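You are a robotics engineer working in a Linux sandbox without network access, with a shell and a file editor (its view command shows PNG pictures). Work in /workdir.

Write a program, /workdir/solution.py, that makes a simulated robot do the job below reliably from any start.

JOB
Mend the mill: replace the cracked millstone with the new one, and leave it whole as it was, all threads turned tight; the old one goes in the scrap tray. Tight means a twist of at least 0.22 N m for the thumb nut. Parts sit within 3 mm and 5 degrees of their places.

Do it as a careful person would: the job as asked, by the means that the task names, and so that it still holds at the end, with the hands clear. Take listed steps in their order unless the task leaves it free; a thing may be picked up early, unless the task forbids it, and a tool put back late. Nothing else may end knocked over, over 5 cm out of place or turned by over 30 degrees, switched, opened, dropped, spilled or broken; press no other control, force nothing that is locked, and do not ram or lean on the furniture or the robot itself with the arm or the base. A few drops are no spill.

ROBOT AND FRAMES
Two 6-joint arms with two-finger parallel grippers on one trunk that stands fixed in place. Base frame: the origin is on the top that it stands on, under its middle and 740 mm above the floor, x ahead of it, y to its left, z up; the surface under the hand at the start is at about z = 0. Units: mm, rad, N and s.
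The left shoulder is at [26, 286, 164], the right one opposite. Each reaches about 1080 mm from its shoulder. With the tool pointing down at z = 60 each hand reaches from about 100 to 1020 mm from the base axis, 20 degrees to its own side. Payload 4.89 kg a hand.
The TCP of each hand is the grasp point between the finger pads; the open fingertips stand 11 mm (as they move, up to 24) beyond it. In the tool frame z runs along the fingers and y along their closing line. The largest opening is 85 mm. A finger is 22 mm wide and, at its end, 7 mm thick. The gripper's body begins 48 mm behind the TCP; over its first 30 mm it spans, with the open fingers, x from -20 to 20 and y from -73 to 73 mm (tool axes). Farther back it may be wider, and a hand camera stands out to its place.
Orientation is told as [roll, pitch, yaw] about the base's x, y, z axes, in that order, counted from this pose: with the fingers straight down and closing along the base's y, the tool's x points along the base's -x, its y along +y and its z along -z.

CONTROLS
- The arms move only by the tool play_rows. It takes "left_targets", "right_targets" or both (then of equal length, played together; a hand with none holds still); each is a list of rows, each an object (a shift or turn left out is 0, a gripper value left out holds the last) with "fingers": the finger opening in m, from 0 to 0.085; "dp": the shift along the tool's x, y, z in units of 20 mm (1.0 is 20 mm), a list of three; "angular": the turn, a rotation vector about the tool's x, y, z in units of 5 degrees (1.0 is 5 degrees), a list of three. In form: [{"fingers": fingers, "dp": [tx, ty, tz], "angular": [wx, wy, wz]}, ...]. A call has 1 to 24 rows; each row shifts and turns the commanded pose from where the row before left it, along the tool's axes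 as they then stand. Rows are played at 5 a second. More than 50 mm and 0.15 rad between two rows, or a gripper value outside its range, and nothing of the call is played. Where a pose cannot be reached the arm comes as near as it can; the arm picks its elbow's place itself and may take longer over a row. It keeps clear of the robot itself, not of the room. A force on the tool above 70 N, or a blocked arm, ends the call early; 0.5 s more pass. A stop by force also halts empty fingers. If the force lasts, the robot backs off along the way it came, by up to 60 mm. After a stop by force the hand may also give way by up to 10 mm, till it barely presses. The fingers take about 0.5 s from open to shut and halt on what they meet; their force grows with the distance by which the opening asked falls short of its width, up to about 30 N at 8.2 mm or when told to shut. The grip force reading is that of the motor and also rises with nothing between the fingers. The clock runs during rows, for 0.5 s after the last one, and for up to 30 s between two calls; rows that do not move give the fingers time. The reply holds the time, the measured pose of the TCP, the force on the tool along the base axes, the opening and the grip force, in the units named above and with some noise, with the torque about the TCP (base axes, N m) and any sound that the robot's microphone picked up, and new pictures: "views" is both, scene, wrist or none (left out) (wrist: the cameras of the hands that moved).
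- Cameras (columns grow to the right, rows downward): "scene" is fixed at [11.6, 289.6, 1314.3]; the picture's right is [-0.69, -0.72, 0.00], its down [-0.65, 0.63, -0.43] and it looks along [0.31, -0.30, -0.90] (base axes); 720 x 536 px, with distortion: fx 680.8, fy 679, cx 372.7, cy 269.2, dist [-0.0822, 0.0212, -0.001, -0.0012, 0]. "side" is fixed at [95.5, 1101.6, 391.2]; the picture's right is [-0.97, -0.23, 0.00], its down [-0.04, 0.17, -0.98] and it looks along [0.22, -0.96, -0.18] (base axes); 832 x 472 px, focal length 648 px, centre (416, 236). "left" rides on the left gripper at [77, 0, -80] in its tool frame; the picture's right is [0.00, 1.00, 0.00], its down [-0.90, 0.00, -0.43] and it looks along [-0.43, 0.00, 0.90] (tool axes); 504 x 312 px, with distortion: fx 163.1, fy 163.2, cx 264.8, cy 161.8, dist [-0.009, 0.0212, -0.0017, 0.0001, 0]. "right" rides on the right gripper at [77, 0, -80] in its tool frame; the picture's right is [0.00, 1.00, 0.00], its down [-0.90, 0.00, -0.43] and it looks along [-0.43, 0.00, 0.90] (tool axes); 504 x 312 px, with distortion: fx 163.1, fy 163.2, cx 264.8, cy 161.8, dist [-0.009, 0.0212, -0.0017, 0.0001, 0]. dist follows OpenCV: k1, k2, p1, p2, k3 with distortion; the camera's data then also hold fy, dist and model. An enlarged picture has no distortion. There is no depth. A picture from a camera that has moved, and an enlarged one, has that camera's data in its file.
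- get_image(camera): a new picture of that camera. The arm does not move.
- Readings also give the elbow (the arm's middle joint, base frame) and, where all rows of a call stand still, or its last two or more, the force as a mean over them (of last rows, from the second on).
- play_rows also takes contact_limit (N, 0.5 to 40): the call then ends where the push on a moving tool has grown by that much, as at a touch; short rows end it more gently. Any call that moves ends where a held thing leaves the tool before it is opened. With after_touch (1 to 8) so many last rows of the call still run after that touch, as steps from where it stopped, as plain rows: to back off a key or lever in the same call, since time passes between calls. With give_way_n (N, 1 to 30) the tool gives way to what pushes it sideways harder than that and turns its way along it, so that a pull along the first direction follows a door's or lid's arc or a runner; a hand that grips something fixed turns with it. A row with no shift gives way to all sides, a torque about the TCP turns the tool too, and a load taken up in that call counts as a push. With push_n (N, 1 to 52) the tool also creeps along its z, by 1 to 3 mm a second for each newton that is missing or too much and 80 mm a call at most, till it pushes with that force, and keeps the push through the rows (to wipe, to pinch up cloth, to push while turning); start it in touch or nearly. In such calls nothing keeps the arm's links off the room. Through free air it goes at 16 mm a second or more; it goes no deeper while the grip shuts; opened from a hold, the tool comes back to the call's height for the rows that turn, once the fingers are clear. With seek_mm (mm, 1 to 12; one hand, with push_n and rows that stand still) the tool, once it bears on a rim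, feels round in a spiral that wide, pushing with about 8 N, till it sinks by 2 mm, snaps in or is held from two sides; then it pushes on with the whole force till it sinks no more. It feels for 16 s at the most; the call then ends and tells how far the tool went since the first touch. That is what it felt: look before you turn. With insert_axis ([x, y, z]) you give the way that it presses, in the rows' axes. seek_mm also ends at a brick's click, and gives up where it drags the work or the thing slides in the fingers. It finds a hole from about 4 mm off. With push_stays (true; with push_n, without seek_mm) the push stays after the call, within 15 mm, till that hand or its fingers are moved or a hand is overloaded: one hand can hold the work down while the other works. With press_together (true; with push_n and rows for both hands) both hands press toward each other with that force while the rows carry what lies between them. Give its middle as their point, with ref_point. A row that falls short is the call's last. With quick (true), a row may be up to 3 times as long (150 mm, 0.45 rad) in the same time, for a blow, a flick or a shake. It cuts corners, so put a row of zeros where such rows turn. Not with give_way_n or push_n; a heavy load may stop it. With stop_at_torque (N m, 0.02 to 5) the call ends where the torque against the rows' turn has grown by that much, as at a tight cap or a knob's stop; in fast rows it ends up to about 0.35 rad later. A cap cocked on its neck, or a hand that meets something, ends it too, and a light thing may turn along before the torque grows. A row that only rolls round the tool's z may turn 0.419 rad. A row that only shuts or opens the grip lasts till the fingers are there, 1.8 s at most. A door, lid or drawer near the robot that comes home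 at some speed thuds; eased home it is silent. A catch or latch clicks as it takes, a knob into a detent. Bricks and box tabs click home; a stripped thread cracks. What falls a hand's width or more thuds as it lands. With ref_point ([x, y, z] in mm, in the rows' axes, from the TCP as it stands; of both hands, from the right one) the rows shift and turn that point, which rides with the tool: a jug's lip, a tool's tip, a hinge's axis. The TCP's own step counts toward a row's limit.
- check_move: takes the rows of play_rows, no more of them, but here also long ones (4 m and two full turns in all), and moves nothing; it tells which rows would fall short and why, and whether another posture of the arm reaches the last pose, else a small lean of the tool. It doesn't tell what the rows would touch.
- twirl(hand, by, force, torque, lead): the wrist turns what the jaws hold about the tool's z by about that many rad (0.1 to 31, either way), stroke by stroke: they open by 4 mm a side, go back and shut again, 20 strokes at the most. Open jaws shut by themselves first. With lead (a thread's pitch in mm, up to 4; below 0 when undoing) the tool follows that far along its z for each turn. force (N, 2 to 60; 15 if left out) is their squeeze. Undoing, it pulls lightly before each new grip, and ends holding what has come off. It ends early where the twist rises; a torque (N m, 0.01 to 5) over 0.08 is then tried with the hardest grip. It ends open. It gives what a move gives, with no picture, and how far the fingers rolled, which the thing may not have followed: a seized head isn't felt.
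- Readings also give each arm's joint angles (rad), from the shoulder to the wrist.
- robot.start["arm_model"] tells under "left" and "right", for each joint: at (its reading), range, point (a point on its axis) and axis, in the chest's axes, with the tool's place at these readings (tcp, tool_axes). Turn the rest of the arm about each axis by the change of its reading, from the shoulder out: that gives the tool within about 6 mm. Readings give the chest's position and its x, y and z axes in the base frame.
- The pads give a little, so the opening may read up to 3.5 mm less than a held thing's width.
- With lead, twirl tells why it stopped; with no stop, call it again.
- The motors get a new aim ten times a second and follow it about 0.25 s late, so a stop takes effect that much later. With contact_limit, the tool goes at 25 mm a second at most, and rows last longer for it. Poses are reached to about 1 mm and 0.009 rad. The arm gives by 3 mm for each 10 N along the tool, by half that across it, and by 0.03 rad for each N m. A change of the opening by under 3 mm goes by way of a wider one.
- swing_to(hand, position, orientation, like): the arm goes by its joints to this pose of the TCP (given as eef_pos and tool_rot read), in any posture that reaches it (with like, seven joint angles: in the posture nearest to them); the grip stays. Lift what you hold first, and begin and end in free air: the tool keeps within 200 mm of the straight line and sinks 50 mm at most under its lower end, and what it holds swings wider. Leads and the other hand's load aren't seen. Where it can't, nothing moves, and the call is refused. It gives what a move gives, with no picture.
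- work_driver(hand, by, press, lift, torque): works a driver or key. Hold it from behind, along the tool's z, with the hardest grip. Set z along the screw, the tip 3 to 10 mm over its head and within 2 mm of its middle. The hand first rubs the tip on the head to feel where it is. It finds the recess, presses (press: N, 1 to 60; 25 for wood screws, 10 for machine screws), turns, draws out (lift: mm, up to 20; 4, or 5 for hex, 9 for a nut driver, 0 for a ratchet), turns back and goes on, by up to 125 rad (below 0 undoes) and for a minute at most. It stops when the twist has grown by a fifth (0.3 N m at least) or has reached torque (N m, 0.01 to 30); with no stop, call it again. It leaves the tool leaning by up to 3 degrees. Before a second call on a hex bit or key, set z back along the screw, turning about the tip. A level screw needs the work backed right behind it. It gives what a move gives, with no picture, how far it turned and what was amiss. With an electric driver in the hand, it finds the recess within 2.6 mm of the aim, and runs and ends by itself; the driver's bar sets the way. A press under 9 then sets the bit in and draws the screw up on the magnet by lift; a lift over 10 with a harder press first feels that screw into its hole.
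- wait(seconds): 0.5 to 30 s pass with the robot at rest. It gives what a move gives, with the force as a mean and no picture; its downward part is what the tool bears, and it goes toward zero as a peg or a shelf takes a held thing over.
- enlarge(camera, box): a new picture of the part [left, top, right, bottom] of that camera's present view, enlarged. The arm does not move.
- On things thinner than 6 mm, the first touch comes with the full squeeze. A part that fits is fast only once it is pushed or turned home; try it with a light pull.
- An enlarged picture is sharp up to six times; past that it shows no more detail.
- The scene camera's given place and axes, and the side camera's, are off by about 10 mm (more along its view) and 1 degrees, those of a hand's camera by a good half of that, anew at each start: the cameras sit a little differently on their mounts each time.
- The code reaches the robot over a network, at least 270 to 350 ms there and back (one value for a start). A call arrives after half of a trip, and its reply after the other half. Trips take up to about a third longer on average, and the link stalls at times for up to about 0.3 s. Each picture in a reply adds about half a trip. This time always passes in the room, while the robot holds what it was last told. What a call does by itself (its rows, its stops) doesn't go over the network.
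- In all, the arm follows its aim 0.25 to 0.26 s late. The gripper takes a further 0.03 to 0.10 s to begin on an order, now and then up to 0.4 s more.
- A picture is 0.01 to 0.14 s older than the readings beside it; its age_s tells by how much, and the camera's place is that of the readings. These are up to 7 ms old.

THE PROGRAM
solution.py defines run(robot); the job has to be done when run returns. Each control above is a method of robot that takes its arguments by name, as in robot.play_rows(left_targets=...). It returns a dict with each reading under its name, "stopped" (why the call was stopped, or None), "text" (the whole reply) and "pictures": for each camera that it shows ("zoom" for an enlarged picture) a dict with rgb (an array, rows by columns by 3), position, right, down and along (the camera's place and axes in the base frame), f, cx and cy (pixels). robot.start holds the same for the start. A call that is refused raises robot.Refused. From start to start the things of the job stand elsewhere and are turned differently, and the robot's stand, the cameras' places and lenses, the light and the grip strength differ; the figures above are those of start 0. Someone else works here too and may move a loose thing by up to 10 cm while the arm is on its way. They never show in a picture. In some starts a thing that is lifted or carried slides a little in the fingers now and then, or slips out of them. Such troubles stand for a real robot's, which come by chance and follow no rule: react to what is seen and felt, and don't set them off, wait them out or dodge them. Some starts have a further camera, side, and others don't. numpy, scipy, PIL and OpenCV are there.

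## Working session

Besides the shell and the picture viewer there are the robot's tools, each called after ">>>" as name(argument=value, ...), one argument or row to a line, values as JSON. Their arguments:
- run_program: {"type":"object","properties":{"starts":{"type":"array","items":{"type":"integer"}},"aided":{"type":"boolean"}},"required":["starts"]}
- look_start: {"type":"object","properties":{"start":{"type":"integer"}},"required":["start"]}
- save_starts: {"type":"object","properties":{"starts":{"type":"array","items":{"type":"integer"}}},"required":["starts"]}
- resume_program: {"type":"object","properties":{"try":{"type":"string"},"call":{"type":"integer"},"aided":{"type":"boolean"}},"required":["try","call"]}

Start 0 reads:
clock: 0.0
left_eef_pos: [537.9, 158.7, 336.5]
left_tool_rot: [0.0, 0.0, 0.001]
left_ft_force: [-0.3, 0.2, -0.1]
left_torque: [0.02, -0.02, 0.01]
left_finger_gap: 85.4
left_grip_force: 0.0
left_joint angles: [0.251, 0.086, 0.0, 1.508, 1.593, 1.571, 0.253]
left_elbow: [94.5, 404.5, 586.9]
right_eef_pos: [592.3, -376.9, 329.0]
right_tool_rot: [-0.002, 0.0, 0.002]
right_ft_force: [-0.2, -0.2, 0.1]
right_torque: [-0.02, 0.02, 0.0]
right_finger_gap: 85.3
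right_grip_force: 0.0
right_joint angles: [-0.173, 0.059, 0.0, 1.555, 1.616, 1.573, -0.173]
right_elbow: [88.0, -414.6, 587.9]
chest position: [-0.2, -0.1, 164.1]
chest axes: [[1.0, 0.0004, 0.0], [-0.0004, 1.0, 0.0], [0.0, 0.0, 1.0]]
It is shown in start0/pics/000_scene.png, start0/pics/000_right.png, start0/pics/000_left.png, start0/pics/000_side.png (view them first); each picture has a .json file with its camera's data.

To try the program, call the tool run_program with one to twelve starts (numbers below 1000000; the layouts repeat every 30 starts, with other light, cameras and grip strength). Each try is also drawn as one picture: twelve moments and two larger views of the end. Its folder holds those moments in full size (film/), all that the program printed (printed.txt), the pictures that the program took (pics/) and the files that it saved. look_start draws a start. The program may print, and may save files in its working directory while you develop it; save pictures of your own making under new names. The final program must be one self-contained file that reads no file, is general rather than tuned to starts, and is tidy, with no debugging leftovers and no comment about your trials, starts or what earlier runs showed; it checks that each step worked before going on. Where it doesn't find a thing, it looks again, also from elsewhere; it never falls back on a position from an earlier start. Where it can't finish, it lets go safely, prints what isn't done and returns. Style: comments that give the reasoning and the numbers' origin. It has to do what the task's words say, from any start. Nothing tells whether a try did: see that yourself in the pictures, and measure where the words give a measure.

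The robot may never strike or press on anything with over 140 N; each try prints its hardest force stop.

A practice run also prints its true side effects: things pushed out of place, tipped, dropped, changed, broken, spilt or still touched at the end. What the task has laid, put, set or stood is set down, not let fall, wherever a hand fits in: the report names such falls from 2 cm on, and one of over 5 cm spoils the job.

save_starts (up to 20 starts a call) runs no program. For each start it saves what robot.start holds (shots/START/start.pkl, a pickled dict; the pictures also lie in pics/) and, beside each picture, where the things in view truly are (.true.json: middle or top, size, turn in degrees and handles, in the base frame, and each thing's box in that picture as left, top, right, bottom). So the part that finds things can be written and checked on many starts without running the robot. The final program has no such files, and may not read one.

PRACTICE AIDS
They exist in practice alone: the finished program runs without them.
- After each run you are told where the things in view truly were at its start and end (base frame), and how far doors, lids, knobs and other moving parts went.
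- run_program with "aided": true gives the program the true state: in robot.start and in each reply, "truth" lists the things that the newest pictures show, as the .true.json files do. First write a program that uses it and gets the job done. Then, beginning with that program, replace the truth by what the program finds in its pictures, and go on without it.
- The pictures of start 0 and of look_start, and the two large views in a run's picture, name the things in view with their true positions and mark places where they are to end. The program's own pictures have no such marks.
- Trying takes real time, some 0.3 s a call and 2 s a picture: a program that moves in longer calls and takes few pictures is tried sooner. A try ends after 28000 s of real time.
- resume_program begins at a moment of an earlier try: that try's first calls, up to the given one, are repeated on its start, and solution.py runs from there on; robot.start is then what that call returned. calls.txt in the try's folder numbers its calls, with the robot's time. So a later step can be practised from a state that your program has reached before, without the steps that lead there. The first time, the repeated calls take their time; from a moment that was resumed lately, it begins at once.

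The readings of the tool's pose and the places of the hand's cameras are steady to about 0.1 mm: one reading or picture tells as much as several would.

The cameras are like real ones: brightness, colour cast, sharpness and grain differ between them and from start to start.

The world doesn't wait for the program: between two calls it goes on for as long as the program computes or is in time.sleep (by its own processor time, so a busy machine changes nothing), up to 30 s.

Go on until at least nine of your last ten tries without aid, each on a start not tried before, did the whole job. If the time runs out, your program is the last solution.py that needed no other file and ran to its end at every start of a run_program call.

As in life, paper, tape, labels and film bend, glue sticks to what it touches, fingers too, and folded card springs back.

```bash
cd /workdir; ls -laR . | head -50; cat start0/pics/*.json; nproc; free -g; python3 --version
```

```text
.:
total 16
drwxr-xr-x  4 agent agent 4096 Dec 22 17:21 .
drwxr-xr-x 22 root  root  4096 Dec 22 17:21 ..
drwxr-xr-x  2 agent agent 4096 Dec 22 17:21 pics
drwxr-xr-x  3 agent agent 4096 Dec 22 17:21 start0

./pics:
total 8
drwxr-xr-x 2 agent agent 4096 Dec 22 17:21 .
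drwxr-xr-x 4 agent agent 4096 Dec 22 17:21 ..

./start0:
total 12
drwxr-xr-x 3 agent agent 4096 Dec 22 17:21 .
drwxr-xr-x 4 agent agent 4096 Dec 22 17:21 ..
drwxr-xr-x 2 agent agent 4096 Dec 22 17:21 pics

./start0/pics:
total 1436
drwxr-xr-x 2 agent agent   4096 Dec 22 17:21 .
drwxr-xr-x 3 agent agent   4096 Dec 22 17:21 ..
-rw-r--r-- 1 agent agent    272 Jan  1  1970 000_left.json
-rw-r--r-- 1 agent agent 223392 Jan  1  1970 000_left.png
-rw-r--r-- 1 agent agent    272 Jan  1  1970 000_right.json
-rw-r--r-- 1 agent agent 183333 Jan  1  1970 000_right.png
-rw-r--r-- 1 agent agent    275 Jan  1  1970 000_scene.json
-rw-r--r-- 1 agent agent 494012 Jan  1  1970 000_scene.png
-rw-r--r-- 1 agent agent    194 Jan  1  1970 000_side.json
-rw-r--r-- 1 agent agent 537788 Jan  1  1970 000_side.png
{"position": [460.3, 159.0, 416.2], "right": [0.0005, 1.0, -0.0004], "down": [0.9026, -0.0003, 0.4304], "along": [0.4304, -0.0006, -0.9026], "f": 163.1, "cx": 264.8, "cy": 161.8, "fy": 163.2, "dist": [-0.009, 0.0212, -0.0017, 0.0001, 0], "model": "radial", "age_s": 0.023}{"position": [515.4, -375.7, 409.3], "right": [0.0002, 1.0, -0.0026], "down": [0.9025, 0.0009, 0.4306], "along": [0.4306, -0.0024, -0.9025], "f": 163.1, "cx": 264.8, "cy": 161.8, "fy": 163.2, "dist": [-0.009, 0.0212, -0.0017, 0.0001, 0], "model": "radial", "age_s": 0.027}{"position": [11.6, 289.6, 1314.3], "right": [-0.6938, -0.7202, 0.0], "down": [-0.6498, 0.6259, -0.4313], "along": [0.3106, -0.2992, -0.9022], "f": 680.8, "cx": 372.7, "cy": 269.2, "fy": 679.0, "dist": [-0.0822, 0.0212, -0.001, -0.0012, 0], "model": "radial", "age_s": 0.086}{"position": [95.5, 1101.6, 391.2], "right": [-0.974, -0.2265, 0.0], "down": [-0.0402, 0.173, -0.9841], "along": [0.2229, -0.9585, -0.1776], "f": 648.4, "cx": 416.0, "cy": 236.0, "age_s":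 0.058}2
               total        used        free      shared  buff/cache   available
Mem:               3           0           3           0           0           3
Swap:              0           0           0
Python 3.13.15
```

View /workdir/start0/pics/000_scene.png

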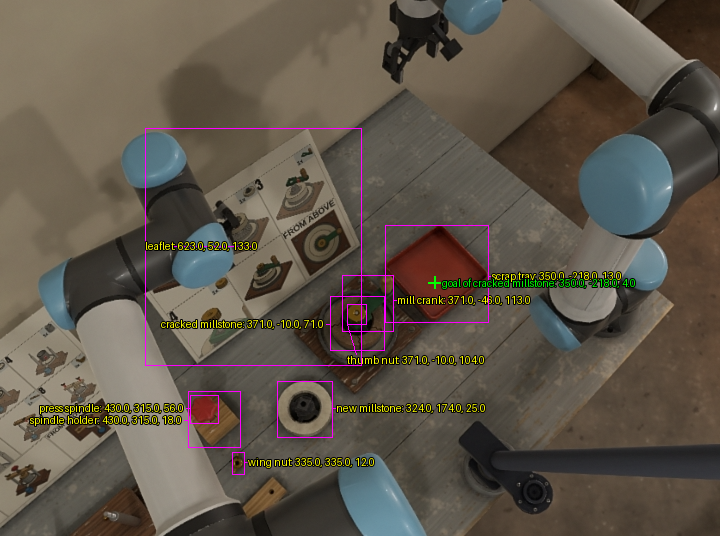

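View /workdir/start0/pics/000_right.png

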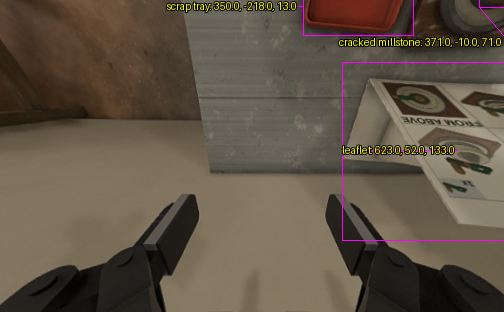

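View /workdir/start0/pics/000_left.png

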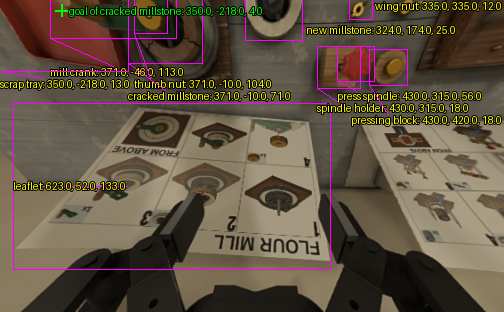

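View /workdir/start0/pics/000_side.png

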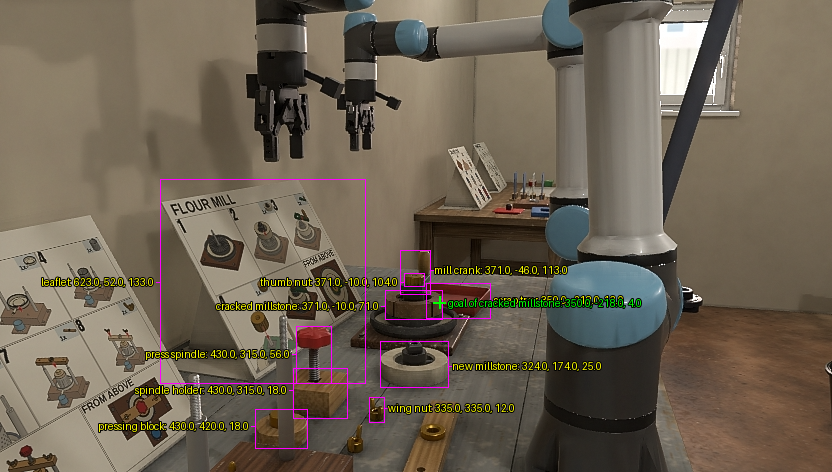

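>>> save_starts(
  starts=[0,1,2,3,4,5,6,7,8,9,10,11,12,13,14,15,16,17,18,19],
)

```text
shots/0: start.pkl, pics/000_scene.true.json, pics/000_right.true.json, pics/000_left.true.json, pics/000_side.true.json
shots/1: start.pkl, pics/000_scene.true.json, pics/000_right.true.json, pics/000_left.true.json, pics/000_side.true.json
shots/2: start.pkl, pics/000_scene.true.json, pics/000_right.true.json, pics/000_left.true.json, pics/000_side.true.json
shots/3: start.pkl, pics/000_scene.true.json, pics/000_right.true.json, pics/000_left.true.json, pics/000_side.true.json
shots/4: start.pkl, pics/000_scene.true.json, pics/000_right.true.json, pics/000_left.true.json, pics/000_side.true.json
shots/5: start.pkl, pics/000_scene.true.json, pics/000_right.true.json, pics/000_left.true.json, pics/000_side.true.json
shots/6: start.pkl, pics/000_scene.true.json, pics/000_right.true.json, pics/000_left.true.json, pics/000_side.true.json
shots/7: start.pkl, pics/000_scene.true.json, pics/000_right.true.json, pics/000_left.true.json, pics/000_side.true.json
shots/8: start.pkl, pics/000_scene.true.json, pics/000_right.true.json, pics/000_left.true.json, pics/000_side.true.json
shots/9: start.pkl, pics/000_scene.true.json, pics/000_right.true.json, pics/000_left.true.json, pics/000_side.true.json
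shots/10: start.pkl, pics/000_scene.true.json, pics/000_right.true.json, pics/000_left.true.json, pics/000_side.true.json
shots/11: start.pkl, pics/000_scene.true.json, pics/000_right.true.json, pics/000_left.true.json, pics/000_side.true.json
shots/12: start.pkl, pics/000_scene.true.json, pics/000_right.true.json, pics/000_left.true.json, pics/000_side.true.json
shots/13: start.pkl, pics/000_scene.true.json, pics/000_right.true.json, pics/000_left.true.json, pics/000_side.true.json
shots/14: start.pkl, pics/000_scene.true.json, pics/000_right.true.json, pics/000_left.true.json, pics/000_side.true.json
shots/15: start.pkl, pics/000_scene.true.json, pics/000_right.true.json, pics/000_left.true.json, pics/000_side.true.json
shots/16: start.pkl, pics/000_scene.true.json, pics/000_right.true.json, pics/000_left.true.json, pics/000_side.true.json
shots/17: start.pkl, pics/000_scene.true.json, pics/000_right.true.json, pics/000_left.true.json, pics/000_side.true.json
shots/18: start.pkl, pics/000_scene.true.json, pics/000_right.true.json, pics/000_left.true.json, pics/000_side.true.json
shots/19: start.pkl, pics/000_scene.true.json, pics/000_right.true.json, pics/000_left.true.json, pics/000_side.true.json
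```

>>> save_starts(
  starts=[20,21,22,23,24,25,26,27,28,29],
)

```text
shots/20: start.pkl, pics/000_scene.true.json, pics/000_right.true.json, pics/000_left.true.json, pics/000_side.true.json
shots/21: start.pkl, pics/000_scene.true.json, pics/000_right.true.json, pics/000_left.true.json, pics/000_side.true.json
shots/22: start.pkl, pics/000_scene.true.json, pics/000_right.true.json, pics/000_left.true.json, pics/000_side.true.json
shots/23: start.pkl, pics/000_scene.true.json, pics/000_right.true.json, pics/000_left.true.json, pics/000_side.true.json
shots/24: start.pkl, pics/000_scene.true.json, pics/000_right.true.json, pics/000_left.true.json, pics/000_side.true.json
shots/25: start.pkl, pics/000_scene.true.json, pics/000_right.true.json, pics/000_left.true.json, pics/000_side.true.json
shots/26: start.pkl, pics/000_scene.true.json, pics/000_right.true.json, pics/000_left.true.json, pics/000_side.true.json
shots/27: start.pkl, pics/000_scene.true.json, pics/000_right.true.json, pics/000_left.true.json, pics/000_side.true.json
shots/28: start.pkl, pics/000_scene.true.json, pics/000_right.true.json, pics/000_left.true.json, pics/000_side.true.json
shots/29: start.pkl, pics/000_scene.true.json, pics/000_right.true.json, pics/000_left.true.json, pics/000_side.true.json
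```

```bash
cd /workdir; ls shots/0 shots/0/pics; cat shots/0/pics/000_scene.true.json; echo; python3 -c "
import pickle
d=pickle.load(open('shots/0/start.pkl','rb'))
for k,v in d.items():
    if k=='pictures':
        for c,p in v.items(): print(c,{a:(b if a!='rgb' else b.shape) for a,b in p.items()})
    else: print(k,':',v)
"; pip list 2>/dev/null
```

```text
shots/0:
pics
start.pkl

shots/0/pics:
000_left.json
000_left.png
000_left.true.json
000_right.json
000_right.png
000_right.true.json
000_scene.json
000_scene.png
000_scene.true.json
000_side.json
000_side.png
000_side.true.json
{"time_s": 0.0, "things": [{"name": "new millstone", "centre": [324.0, 174.0, 25.0], "size": [104.0, 104.0, 50.0], "yaw": -154.0, "tilt": 0, "foot_top_z": [0.0, 50.0], "box": [277, 381, 332, 437]}, {"name": "mill crank", "centre": [371.0, -46.0, 113.0], "size": [112.0, 40.0, 58.0], "yaw": -90.0, "tilt": 1, "foot_top_z": [83.0, 143.0], "box": [342, 275, 393, 331]}, {"name": "thumb nut", "centre": [371.0, -10.0, 104.0], "size": [34.0, 34.0, 16.0], "yaw": -90.0, "tilt": 0, "foot_top_z": [96.0, 112.0], "box": [347, 304, 366, 324]}, {"name": "cracked millstone", "centre": [371.0, -10.0, 71.0], "size": [104.0, 104.0, 50.0], "yaw": -90.0, "tilt": 0, "foot_top_z": [46.0, 96.0], "box": [330, 296, 384, 350]}, {"name": "scrap tray", "top": [350.0, -218.0, 4.0], "size": [150.0, 150.0], "yaw": -95.0}, {"name": "leaflet", "centre": [623.0, 52.0, 133.0], "size": [420.0, 193.0, 265.0], "yaw": -95.0, "tilt": 0, "foot_top_z": [0.0, 265.0], "box": [145, 128, 361, 365]}, {"name": "press spindle", "centre": [430.0, 315.0, 56.0], "size": [49.0, 42.0, 100.0], "yaw": -90.0, "tilt": 0, "foot_top_z": [6.0, 106.0], "box": [190, 395, 218, 423]}, {"name": "spindle holder", "centre": [430.0, 315.0, 18.0], "size": [70.0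, 70.0, 36.0], "yaw": -90.0, "tilt": 0, "foot_top_z": [0.0, 36.0], "box": [188, 391, 240, 447]}, {"name": "wing nut", "centre": [335.0, 335.0, 12.0], "size": [42.0, 19.0, 24.0], "yaw": -50.0, "tilt": 0, "foot_top_z": [0.0, 24.0], "box": [232, 452, 244, 474]}, {"name": "pressing block", "centre": [430.0, 420.0, 18.0], "size": [62.0, 62.0, 36.0], "yaw": -90.0, "tilt": 0, "foot_top_z": [0.0, 36.0]}, {"name": "scrap tray", "centre": [350.0, -218.0, 13.0], "size": [160.0, 160.0, 25.0], "yaw": -95.0, "tilt": 0, "foot_top_z": [0.0, 25.0], "box": [385, 225, 488, 322]}]}
stopped : None
text : clock: 0.0
left_eef_pos: [537.9, 158.7, 336.5]
left_tool_rot: [0.0, 0.0, 0.001]
left_ft_force: [-0.3, 0.2, -0.1]
left_torque: [0.02, -0.02, 0.01]
left_finger_gap: 85.4
left_grip_force: 0.0
left_joint angles: [0.251, 0.086, 0.0, 1.508, 1.593, 1.571, 0.253]
left_elbow: [94.5, 404.5, 586.9]
right_eef_pos: [592.3, -376.9, 329.0]
right_tool_rot: [-0.002, 0.0, 0.002]
right_ft_force: [-0.2, -0.2, 0.1]
right_torque: [-0.02, 0.02, 0.0]
right_finger_gap: 85.3
right_grip_force: 0.0
right_joint angles: [-0.173, 0.059, 0.0, 1.555, 1.616, 1.573, -0.173]
right_elbow: [88.0, -414.6, 587.9]
chest position: [-0.2, -0.1, 164.1]
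chest axes: [[1.0, 0.0004, 0.0], [-0.0004, 1.0, 0.0], [0.0, 0.0, 1.0]]
clock : 0.0
left_eef_pos : [537.9, 158.7, 336.5]
left_tool_rot : [0.0, 0.0, 0.001]
left_ft_force : [-0.3, 0.2, -0.1]
left_torque : [0.02, -0.02, 0.01]
left_finger_gap : 85.4
left_grip_force : 0.0
left_joint angles : [0.251, 0.086, 0.0, 1.508, 1.593, 1.571, 0.253]
left_elbow : [94.5, 404.5, 586.9]
right_eef_pos : [592.3, -376.9, 329.0]
right_tool_rot : [-0.002, 0.0, 0.002]
right_ft_force : [-0.2, -0.2, 0.1]
right_torque : [-0.02, 0.02, 0.0]
right_finger_gap : 85.3
right_grip_force : 0.0
right_joint angles : [-0.173, 0.059, 0.0, 1.555, 1.616, 1.573, -0.173]
right_elbow : [88.0, -414.6, 587.9]
chest position : [-0.2, -0.1, 164.1]
chest axes : [[1.0, 0.0004, 0.0], [-0.0004, 1.0, 0.0], [0.0, 0.0, 1.0]]
scene {'position': array([  11.6,  289.6, 1314.3]), 'right': array([-0.6938, -0.7202,  0.    ]), 'down': array([-0.6498,  0.6259, -0.4313]), 'along': array([ 0.3106, -0.2992, -0.9022]), 'f': 680.8, 'cx': 372.7, 'cy': 269.2, 'fy': 679.0, 'dist': array([-0.0822,  0.0212, -0.001 , -0.0012,  0.    ]), 'model': 'radial', 'age_s': 0.086, 'rgb': (536, 720, 3)}
right {'position': array([ 515.4, -375.7,  409.3]), 'right': array([ 2.0e-04,  1.0e+00, -2.6e-03]), 'down': array([9.025e-01, 9.000e-04, 4.306e-01]), 'along': array([ 0.4306, -0.0024, -0.9025]), 'f': 163.1, 'cx': 264.8, 'cy': 161.8, 'fy': 163.2, 'dist': array([-0.009 ,  0.0212, -0.0017,  0.0001,  0.    ]), 'model': 'radial', 'age_s': 0.027, 'rgb': (312, 504, 3)}
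left {'position': array([460.3, 159. , 416.2]), 'right': array([ 5.e-04,  1.e+00, -4.e-04]), 'down': array([ 9.026e-01, -3.000e-04,  4.304e-01]), 'along': array([ 4.304e-01, -6.000e-04, -9.026e-01]), 'f': 163.1, 'cx': 264.8, 'cy': 161.8, 'fy': 163.2, 'dist': array([-0.009 ,  0.0212, -0.0017,  0.0001,  0.    ]), 'model': 'radial', 'age_s': 0.023, 'rgb': (312, 504, 3)}
side {'position': array([  95.5, 1101.6,  391.2]), 'right': array([-0.974 , -0.2265,  0.    ]), 'down': array([-0.0402,  0.173 , -0.9841]), 'along': array([ 0.2229, -0.9585, -0.1776]), 'f': 648.4, 'cx': 416.0, 'cy': 236.0, 'age_s': 0.058, 'rgb': (472, 832, 3)}
arm_model : {'left': {'at': [0.25168, 0.08535, 0.0, 1.50831, 1.59401, 1.57062, 0.2522], 'range': [[-2.96706, 2.96706], [-1.65806, 1.95477], [0.0, 0.0], [0.03491, 2.86234], [-1.15192, 4.76475], [-2.96706, 2.96706], [-3.05433, 3.05433]], 'point': [[60.0, 420.0, 0.0], [25.6, 286.3, 0.0], [25.6, 286.3, 0.0], [93.3, 404.2, 423.5], [472.9, 306.6, 414.6], [441.2, 183.6, 414.6], [538.1, 158.7, 314.6]], 'axis': [[0.0, 0.0, -1.0], [0.249, 0.9685, 0.0], [0.0, 0.0, 0.0], [0.249, 0.9685, 0.0], [-0.249, -0.9685, 0.0], [0.9685, -0.249, 0.0004], [-0.0004, 0.0004, 1.0]], 'slides': [False, False, False, False, False, False, False], 'tcp': [538.2, 158.6, 172.6], 'tool_axes': [[-1.0, -0.0006, -0.0004], [-0.0006, 1.0, -0.0004], [0.0004, -0.0004, -1.0]]}, 'right': {'at': [-0.17226, 0.05917, 0.0, 1.55596, 1.61617, 1.57307, -0.17314], 'range': [[-2.96706, 2.96706], [-1.65806, 1.95477], [0.0, 0.0], [0.03491, 2.86234], [-1.15192, 4.76475], [-2.96706, 2.96706], [-3.05433, 3.05433]], 'point': [[60.0, -420.0, 0.0], [83.7, -284.0, 0.0], [83.7, -284.0, 0.0], [86.0, -417.4, 424.3], [471.8, -484.5, 406.9], [493.5, -359.4, 406.9], [592.1, -376.8, 307.0]], 'axis': [[0.0, 0.0, 1.0], [0.1714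, 0.9852, 0.0], [0.0, 0.0, 0.0], [0.1714, 0.9852, 0.0], [-0.1714, -0.9852, 0.0], [-0.9852, 0.1714, -0.0011], [0.0007, -0.0025, -1.0]], 'slides': [False, False, False, False, False, False, False], 'tcp': [592.2, -377.2, 165.0], 'tool_axes': [[-1.0, -0.0008, -0.0007], [-0.0008, 1.0, -0.0025], [0.0007, -0.0025, -1.0]]}}
```

```bash
cd /workdir; python3 -c "
import json,pickle
for s in range(30):
    T={}
    for c in ['scene','left','right','side']:
        try: d=json.load(open(f'shots/{s}/pics/000_{c}.true.json'))
        except: continue
        for t in d['things']:
            if 'centre' in t: T[t['name']]=t
    st=pickle.load(open(f'shots/{s}/start.pkl','rb'))
    print(s, list(st['pictures']), st['left_eef_pos'], st['right_eef_pos'], st['chest position'], st['pictures']['scene']['position'])
    for n,t in T.items():
        print('    ',n,t['centre'],t['size'],t['yaw'])
" | head -150
python3 -c "import numpy,scipy,cv2,PIL;print(numpy.__version__,scipy.__version__,cv2.__version__,PIL.__version__)"; python3 -c "import matplotlib"
```

```text
0 ['scene', 'right', 'left', 'side'] [537.9, 158.7, 336.5] [592.3, -376.9, 329.0] [-0.2, -0.1, 164.1] [  11.6  289.6 1314.3]
     new millstone [324.0, 174.0, 25.0] [104.0, 104.0, 50.0] -154.0
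     mill crank [371.0, -46.0, 113.0] [112.0, 40.0, 58.0] -90.0
     thumb nut [371.0, -10.0, 104.0] [34.0, 34.0, 16.0] -90.0
     cracked millstone [371.0, -10.0, 71.0] [104.0, 104.0, 50.0] -90.0
     leaflet [623.0, 52.0, 133.0] [420.0, 193.0, 265.0] -95.0
     press spindle [430.0, 315.0, 56.0] [49.0, 42.0, 100.0] -90.0
     spindle holder [430.0, 315.0, 18.0] [70.0, 70.0, 36.0] -90.0
     wing nut [335.0, 335.0, 12.0] [42.0, 19.0, 24.0] -50.0
     pressing block [430.0, 420.0, 18.0] [62.0, 62.0, 36.0] -90.0
     scrap tray [350.0, -218.0, 13.0] [160.0, 160.0, 25.0] -95.0
1 ['scene', 'right', 'left', 'side'] [507.7, 238.8, 391.8] [513.1, -281.8, 271.9] [-0.1, -0.1, 164.1] [  67.9  103.7 1030.3]
     new millstone [344.0, 228.0, 25.0] [104.0, 104.0, 50.0] 1.0
     mill crank [271.0, 4.0, 113.0] [112.0, 40.0, 58.0] -90.0
     thumb nut [270.0, 40.0, 104.0] [34.0, 34.0, 16.0] -90.0
     cracked millstone [270.0, 40.0, 71.0] [104.0, 104.0, 50.0] -90.0
     leaflet [514.0, -82.0, 133.0] [420.0, 193.0, 265.0] -94.0
     press spindle [330.0, 365.0, 56.0] [49.0, 42.0, 100.0] -90.0
     scrap tray [197.0, -182.0, 13.0] [160.0, 160.0, 25.0] -91.0
     spindle holder [330.0, 365.0, 18.0] [70.0, 70.0, 36.0] -90.0
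2 ['scene', 'right', 'left', 'side'] [540.1, 152.2, 378.1] [604.2, -308.8, 298.5] [0.0, -0.0, 163.9] [ 109.4   59.  1033.4]
     new millstone [209.0, 157.0, 25.0] [104.0, 104.0, 50.0] 115.0
     mill crank [371.0, -46.0, 113.0] [112.0, 40.0, 58.0] -90.0
     thumb nut [371.0, -10.0, 104.0] [34.0, 34.0, 16.0] -90.0
     cracked millstone [371.0, -10.0, 71.0] [104.0, 104.0, 50.0] -90.0
     leaflet [621.0, 20.0, 133.0] [420.0, 193.0, 265.0] -94.0
     press spindle [430.0, 315.0, 56.0] [49.0, 42.0, 100.0] -90.0
     scrap tray [358.0, -251.0, 13.0] [160.0, 160.0, 25.0] -109.0
     spindle holder [430.0, 315.0, 18.0] [70.0, 70.0, 36.0] -90.0
3 ['scene', 'right', 'left', 'side'] [612.9, 381.3, 313.1] [580.6, -206.2, 292.2] [0.1, -0.0, 164.2] [  41.6  117.2 1133.7]
     new millstone [118.0, 240.0, 25.0] [104.0, 104.0, 50.0] 94.0
     mill crank [321.0, 4.0, 113.0] [112.0, 40.0, 58.0] -90.0
     thumb nut [320.0, 40.0, 104.0] [34.0, 34.0, 16.0] -90.0
     cracked millstone [320.0, 40.0, 71.0] [104.0, 104.0, 50.0] -90.0
     leaflet [594.0, 660.0, 133.0] [420.0, 193.0, 265.0] -90.0
     press spindle [380.0, 365.0, 56.0] [49.0, 42.0, 100.0] -90.0
     spindle holder [380.0, 365.0, 18.0] [70.0, 70.0, 36.0] -90.0
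     pressing block [380.0, 470.0, 18.0] [62.0, 62.0, 36.0] -90.0
     scrap tray [310.0, -210.0, 13.0] [160.0, 160.0, 25.0] -76.0
4 ['scene', 'right', 'left', 'side'] [576.1, 332.4, 322.6] [514.4, -223.8, 383.4] [0.1, -0.1, 163.8] [  -9.1   79.1 1057.1]
     new millstone [215.0, 246.0, 25.0] [104.0, 104.0, 50.0] -175.0
     mill crank [321.0, 4.0, 113.0] [112.0, 40.0, 58.0] -90.0
     thumb nut [320.0, 40.0, 104.0] [34.0, 34.0, 16.0] -90.0
     cracked millstone [320.0, 40.0, 71.0] [104.0, 104.0, 50.0] -90.0
     press spindle [380.0, 365.0, 56.0] [49.0, 42.0, 100.0] -90.0
     leaflet [594.0, 660.0, 133.0] [420.0, 193.0, 265.0] -90.0
     spindle holder [380.0, 365.0, 18.0] [70.0, 70.0, 36.0] -90.0
     pressing block [380.0, 470.0, 18.0] [62.0, 62.0, 36.0] -90.0
     scrap tray [324.0, -225.0, 13.0] [160.0, 160.0, 25.0] -66.0
     wing nut [286.0, 470.0, 12.0] [42.0, 19.0, 24.0] -90.0
5 ['scene', 'right', 'left', 'side'] [606.5, 29.0, 299.1] [598.2, -516.7, 327.7] [0.0, 0.1, 164.0] [  -1.5 -116.3 1057.4]
     new millstone [238.0, 88.0, 25.0] [104.0, 104.0, 50.0] -31.0
     mill crank [321.0, -96.0, 113.0] [112.0, 40.0, 58.0] -90.0
     thumb nut [321.0, -60.0, 104.0] [34.0, 34.0, 16.0] -90.0
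     cracked millstone [321.0, -60.0, 71.0] [104.0, 104.0, 50.0] -90.0
     leaflet [546.0, -122.0, 133.0] [420.0, 193.0, 265.0] -89.0
     press spindle [380.0, 265.0, 56.0] [49.0, 42.0, 100.0] -90.0
     spindle holder [380.0, 265.0, 18.0] [70.0, 70.0, 36.0] -90.0
6 ['scene', 'right', 'left', 'side'] [521.9, 205.6, 303.0] [513.1, -282.0, 303.0] [0.1, -0.0, 164.1] [  16.4   23.4 1093.6]
     new millstone [61.0, 163.0, 25.0] [104.0, 104.0, 50.0] -132.0
     mill crank [271.0, 4.0, 113.0] [112.0, 40.0, 58.0] -90.0
     thumb nut [270.0, 40.0, 104.0] [34.0, 34.0, 16.0] -90.0
     cracked millstone [270.0, 40.0, 71.0] [104.0, 104.0, 50.0] -90.0
     leaflet [546.0, 139.0, 133.0] [420.0, 193.0, 265.0] -90.0
     press spindle [330.0, 365.0, 56.0] [49.0, 42.0, 100.0] -90.0
     scrap tray [369.0, -196.0, 13.0] [160.0, 160.0, 25.0] -68.0
     spindle holder [330.0, 365.0, 18.0] [70.0, 70.0, 36.0] -90.0
     pressing block [330.0, 470.0, 18.0] [62.0, 62.0, 36.0] -90.0
     wing nut [236.0, 385.0, 12.0] [42.0, 19.0, 24.0] -50.0
7 ['scene', 'right', 'left', 'side'] [453.5, 140.4, 396.6] [501.9, -370.5, 364.3] [0.2, 0.1, 164.1] [ -37.3   12.4 1075. ]
     new millstone [132.0, 42.0, 25.0] [104.0, 104.0, 50.0] -120.0
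     mill crank [371.0, -46.0, 113.0] [112.0, 40.0, 58.0] -90.0
     thumb nut [370.0, -10.0, 104.0] [34.0, 34.0, 16.0] -90.0
     cracked millstone [370.0, -10.0, 71.0] [104.0, 104.0, 50.0] -90.0
     leaflet [606.0, 75.0, 133.0] [420.0, 193.0, 265.0] -95.0
     press spindle [430.0, 315.0, 56.0] [49.0, 42.0, 100.0] -90.0
     spindle holder [430.0, 315.0, 18.0] [70.0, 70.0, 36.0] -90.0
     scrap tray [296.0, -242.0, 13.0] [160.0, 160.0, 25.0] -111.0
     wing nut [336.0, 335.0, 12.0] [42.0, 19.0, 24.0] -50.0
8 ['scene', 'right', 'left', 'side'] [534.3, 170.8, 393.1] [508.4, -237.1, 380.8] [0.2, -0.0, 163.9] [ 232.  -114.7 1016.2]
     new millstone [375.0, 190.0, 25.0] [104.0, 104.0, 50.0] 95.0
     mill crank [321.0, -46.0, 113.0] [112.0, 40.0, 58.0] -90.0
     thumb nut [320.0, -10.0, 104.0] [34.0, 34.0, 16.0] -90.0
     cracked millstone [320.0, -10.0, 71.0] [104.0, 104.0, 50.0] -90.0
     leaflet [572.0, 10.0, 133.0] [420.0, 193.0, 265.0] -98.0
     press spindle [380.0, 315.0, 56.0] [49.0, 42.0, 100.0] -90.0
     spindle holder [380.0, 315.0, 18.0] [70.0, 70.0, 36.0] -90.0
     scrap tray [280.0, -245.0, 13.0] [160.0, 160.0, 25.0] -101.0
9 ['scene', 'right', 'left', 'side'] [556.2, 306.2, 350.4] [560.1, -206.4, 320.0] [-0.0, 0.0, 164.0] [  47.3  101.2 1007.7]
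     new millstone [317.0, 220.0, 25.0] [104.0, 104.0, 50.0] 141.0
     mill crank [371.0, 4.0, 113.0] [112.0, 40.0, 58.0] -90.0
     thumb nut [370.0, 40.0, 104.0] [34.0, 34.0, 16.0] -90.0
     cracked millstone [370.0, 40.0, 71.0] [104.0, 104.0, 50.0] -90.0
     press spindle [430.0, 365.0, 56.0] [49.0, 42.0, 100.0] -90.0
     leaflet [622.0, 83.0, 133.0] [420.0, 193.0, 265.0] -96.0
     spindle holder [430.0, 365.0, 18.0] [70.0, 70.0, 36.0] -90.0
     scrap tray [342.0, -199.0, 13.0] [160.0, 160.0, 25.0] -56.0
     pressing block [430.0, 470.0, 18.0] [62.0, 62.0, 36.0] -90.0
     wing nut [336.0, 470.0, 12.0] [42.0, 19.0, 24.0] -90.0
10 ['scene', 'right', 'left', 'side'] [518.4, 214.8, 353.9] [489.9, -273.5, 359.5] [-0.0, -0.1, 164.1] [-43.4 -44.7 951.8]
     new millstone [373.0, 198.0, 25.0] [104.0, 104.0, 50.0] 105.0
     mill crank [371.0, -46.0, 113.0] [112.0, 40.0, 58.0] -90.0
     thumb nut [370.0, -10.0, 104.0] [34.0, 34.0, 16.0] -90.0
     cracked millstone [370.0, -10.0, 71.0] [104.0, 104.0, 50.0] -90.0
     press spindle [430.0, 315.0, 56.0] [49.0, 42.0, 100.0] -90.0
     spindle holder [430.0, 315.0, 18.0] [70.0, 70.0, 36.0] -90.0
     leaflet [617.0, -60.0, 133.0] [420.0, 193.0, 265.0] -83.0
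     pressing block [430.0, 420.0, 18.0] [62.0, 62.0, 36.0] -90.0
     wing nut [336.0, 420.0, 12.0] [42.0, 19.0, 24.0] -90.0
     scrap tray [285.0, -242.0, 13.0] [160.0, 160.0, 25.0] -121.0
11 ['scene', 'right', 'left', 'side'] [508.9, 236.4, 381.4] [502.6, -249.4, 338.4] [-0.1, 0.1, 164.0] [   1.9 -129.7 1095.4]
     new millstone [47.0, 158.0, 25.0] [104.0, 104.0, 50.0] 138.0
     mill crank [321.0, 4.0, 113.0] [112.0, 40.0, 58.0] -90.0
     thumb nut [320.0, 40.0, 104.0] [34.0, 34.0, 16.0] -90.0
     cracked millstone [320.0, 40.0, 71.0] [104.0, 104.0, 50.0] -90.0
     press spindle [380.0, 365.0, 56.0] [49.0, 42.0, 100.0] -90.0
     leaflet [573.0, -14.0, 133.0] [420.0, 193.0, 265.0] -85.0
     scrap tray [315.0, -187.0, 13.0] [160.0, 160.0, 25.0] -105.0
     spindle holder [380.0, 365.0, 18.0] [70.0, 70.0, 36.0] -90.0
12 ['scene', 'right', 'left', 'side'] [574.4, 187.1, 339.5] [481.4, -288.3, 381.3] [-0.2, 0.0, 163.9] [-45.1 -81.5 982.5]
     new millstone [204.0, 174.0, 25.0] [104.0, 104.0, 50.0] -51.0
     mill crank [321.0, -46.0, 113.0] [112.0, 40.0, 58.0] -90.0
     thumb nut [320.0, -10.0, 104.0] [34.0, 34.0, 16.0] -90.0
     cracked millstone [320.0, -10.0, 71.0] [104.0, 104.0, 50.0] -90.0
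     leaflet [567.0, 34.0, 133.0] [420.0, 193.0, 265.0] -98.0
     press spindle [380.0, 315.0, 56.0] [49.0, 42.0, 100.0] -90.0
     spindle holder [380.0, 315.0, 18.0] [70.0, 70.0, 36.0] -90.0
     scrap tray [325.0, -233.0, 13.0] [160.0, 160.0, 25.0] -86.0
     pressing block [380.0, 420.0, 18.0] [62.0, 62.0, 36.0] -90.0
13 ['scene', 'right', 'left', 'side'] [570.0, 188.6, 298.6] [488.5, -275.8, 373.6] [0.2, -0.1, 163.9] [ 114.2  -69.2 1037.1]
     new millstone [296.0, 207.0, 25.0] [104.0, 104.0, 50.0] -66.0
     mill crank [371.0, -46.0, 113.0] [112.0, 40.0, 58.0] -90.0
     thumb nut [370.0, -10.0, 104.0] [34.0, 34.0, 16.0] -90.0
     cracked millstone [370.0, -10.0, 71.0] [104.0, 104.0, 50.0] -90.0
     press spindle [430.0, 315.0, 56.0] [49.0, 42.0, 100.0] -90.0
     spindle holder [430.0, 315.0, 18.0] [70.0, 70.0, 36.0] -90.0
     leaflet [626.0, -99.0, 133.0] [420.0, 193.0, 265.0] -92.0
     scrap tray [393.0, -273.0, 13.0] [160.0, 160.0, 25.0] -103.0
     pressing block [430.0, 420.0, 18.0] [62.0, 62.0, 36.0] -90.0
     wing nut [336.0, 420.0, 12.0] [42.0, 19.0, 24.0] -90.0
14 ['scene', 'right', 'left', 'side'] [486.6, 279.4, 370.3] [616.6, -222.4, 331.9] [-0.0, 0.0, 164.0] [ 100.6   39.  1000.1]
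     new millstone [388.0, 225.0, 25.0] [104.0, 104.0, 50.0] 112.0
     mill crank [321.0, 4.0, 113.0] [112.0, 40.0, 58.0] -90.0
     thumb nut [320.0, 40.0, 104.0] [34.0, 34.0, 16.0] -90.0
     cracked millstone [320.0, 40.0, 71.0] [104.0, 104.0, 50.0] -90.0
     press spindle [380.0, 365.0, 56.0] [49.0, 42.0, 100.0] -90.0
     leaflet [586.0, 47.0, 133.0] [420.0, 193.0, 265.0] -93.0
     spindle holder [380.0, 365.0, 18.0] [70.0, 70.0, 36.0] -90.0
     pressing block [380.0, 470.0, 18.0] [62.0, 62.0, 36.0] -90.0
     wing nut [286.0, 385.0, 12.0] [42.0, 19.0, 24.0] -50.0
2.3.5 1.16.1 4.12.0 12.3.0Exception ignored on flushing sys.stdout:
BrokenPipeError: [Errno 32] Broken pipe
Traceback (most recent call last):
  File "<string>", line 1, in <module>
    import matplotlib
ModuleNotFoundError: No module named 'matplotlib'
```

```bash
cd /workdir; mkdir -p v; python3 -c "
import cv2,numpy as np
for k in range(5):
    ims=[cv2.imread(f'shots/{s}/pics/000_scene.png') for s in range(6*k,6*k+6)]
    print([i.shape for i in ims])
    ims=[cv2.resize(i,(720,536)) for i in ims]
    cv2.imwrite(f'v/m{k}.png',np.vstack([np.hstack(ims[:3]),np.hstack(ims[3:])]))
"
```

```text
[(536, 720, 3), (536, 720, 3), (536, 720, 3), (536, 720, 3), (536, 720, 3), (536, 720, 3)]
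[(536, 720, 3), (536, 720, 3), (536, 720, 3), (536, 720, 3), (536, 720, 3), (536, 720, 3)]
[(536, 720, 3), (536, 720, 3), (536, 720, 3), (536, 720, 3), (536, 720, 3), (536, 720, 3)]
[(536, 720, 3), (536, 720, 3), (536, 720, 3), (536, 720, 3), (536, 720, 3), (536, 720, 3)]
[(536, 720, 3), (536, 720, 3), (536, 720, 3), (536, 720, 3), (536, 720, 3), (536, 720, 3)]
```

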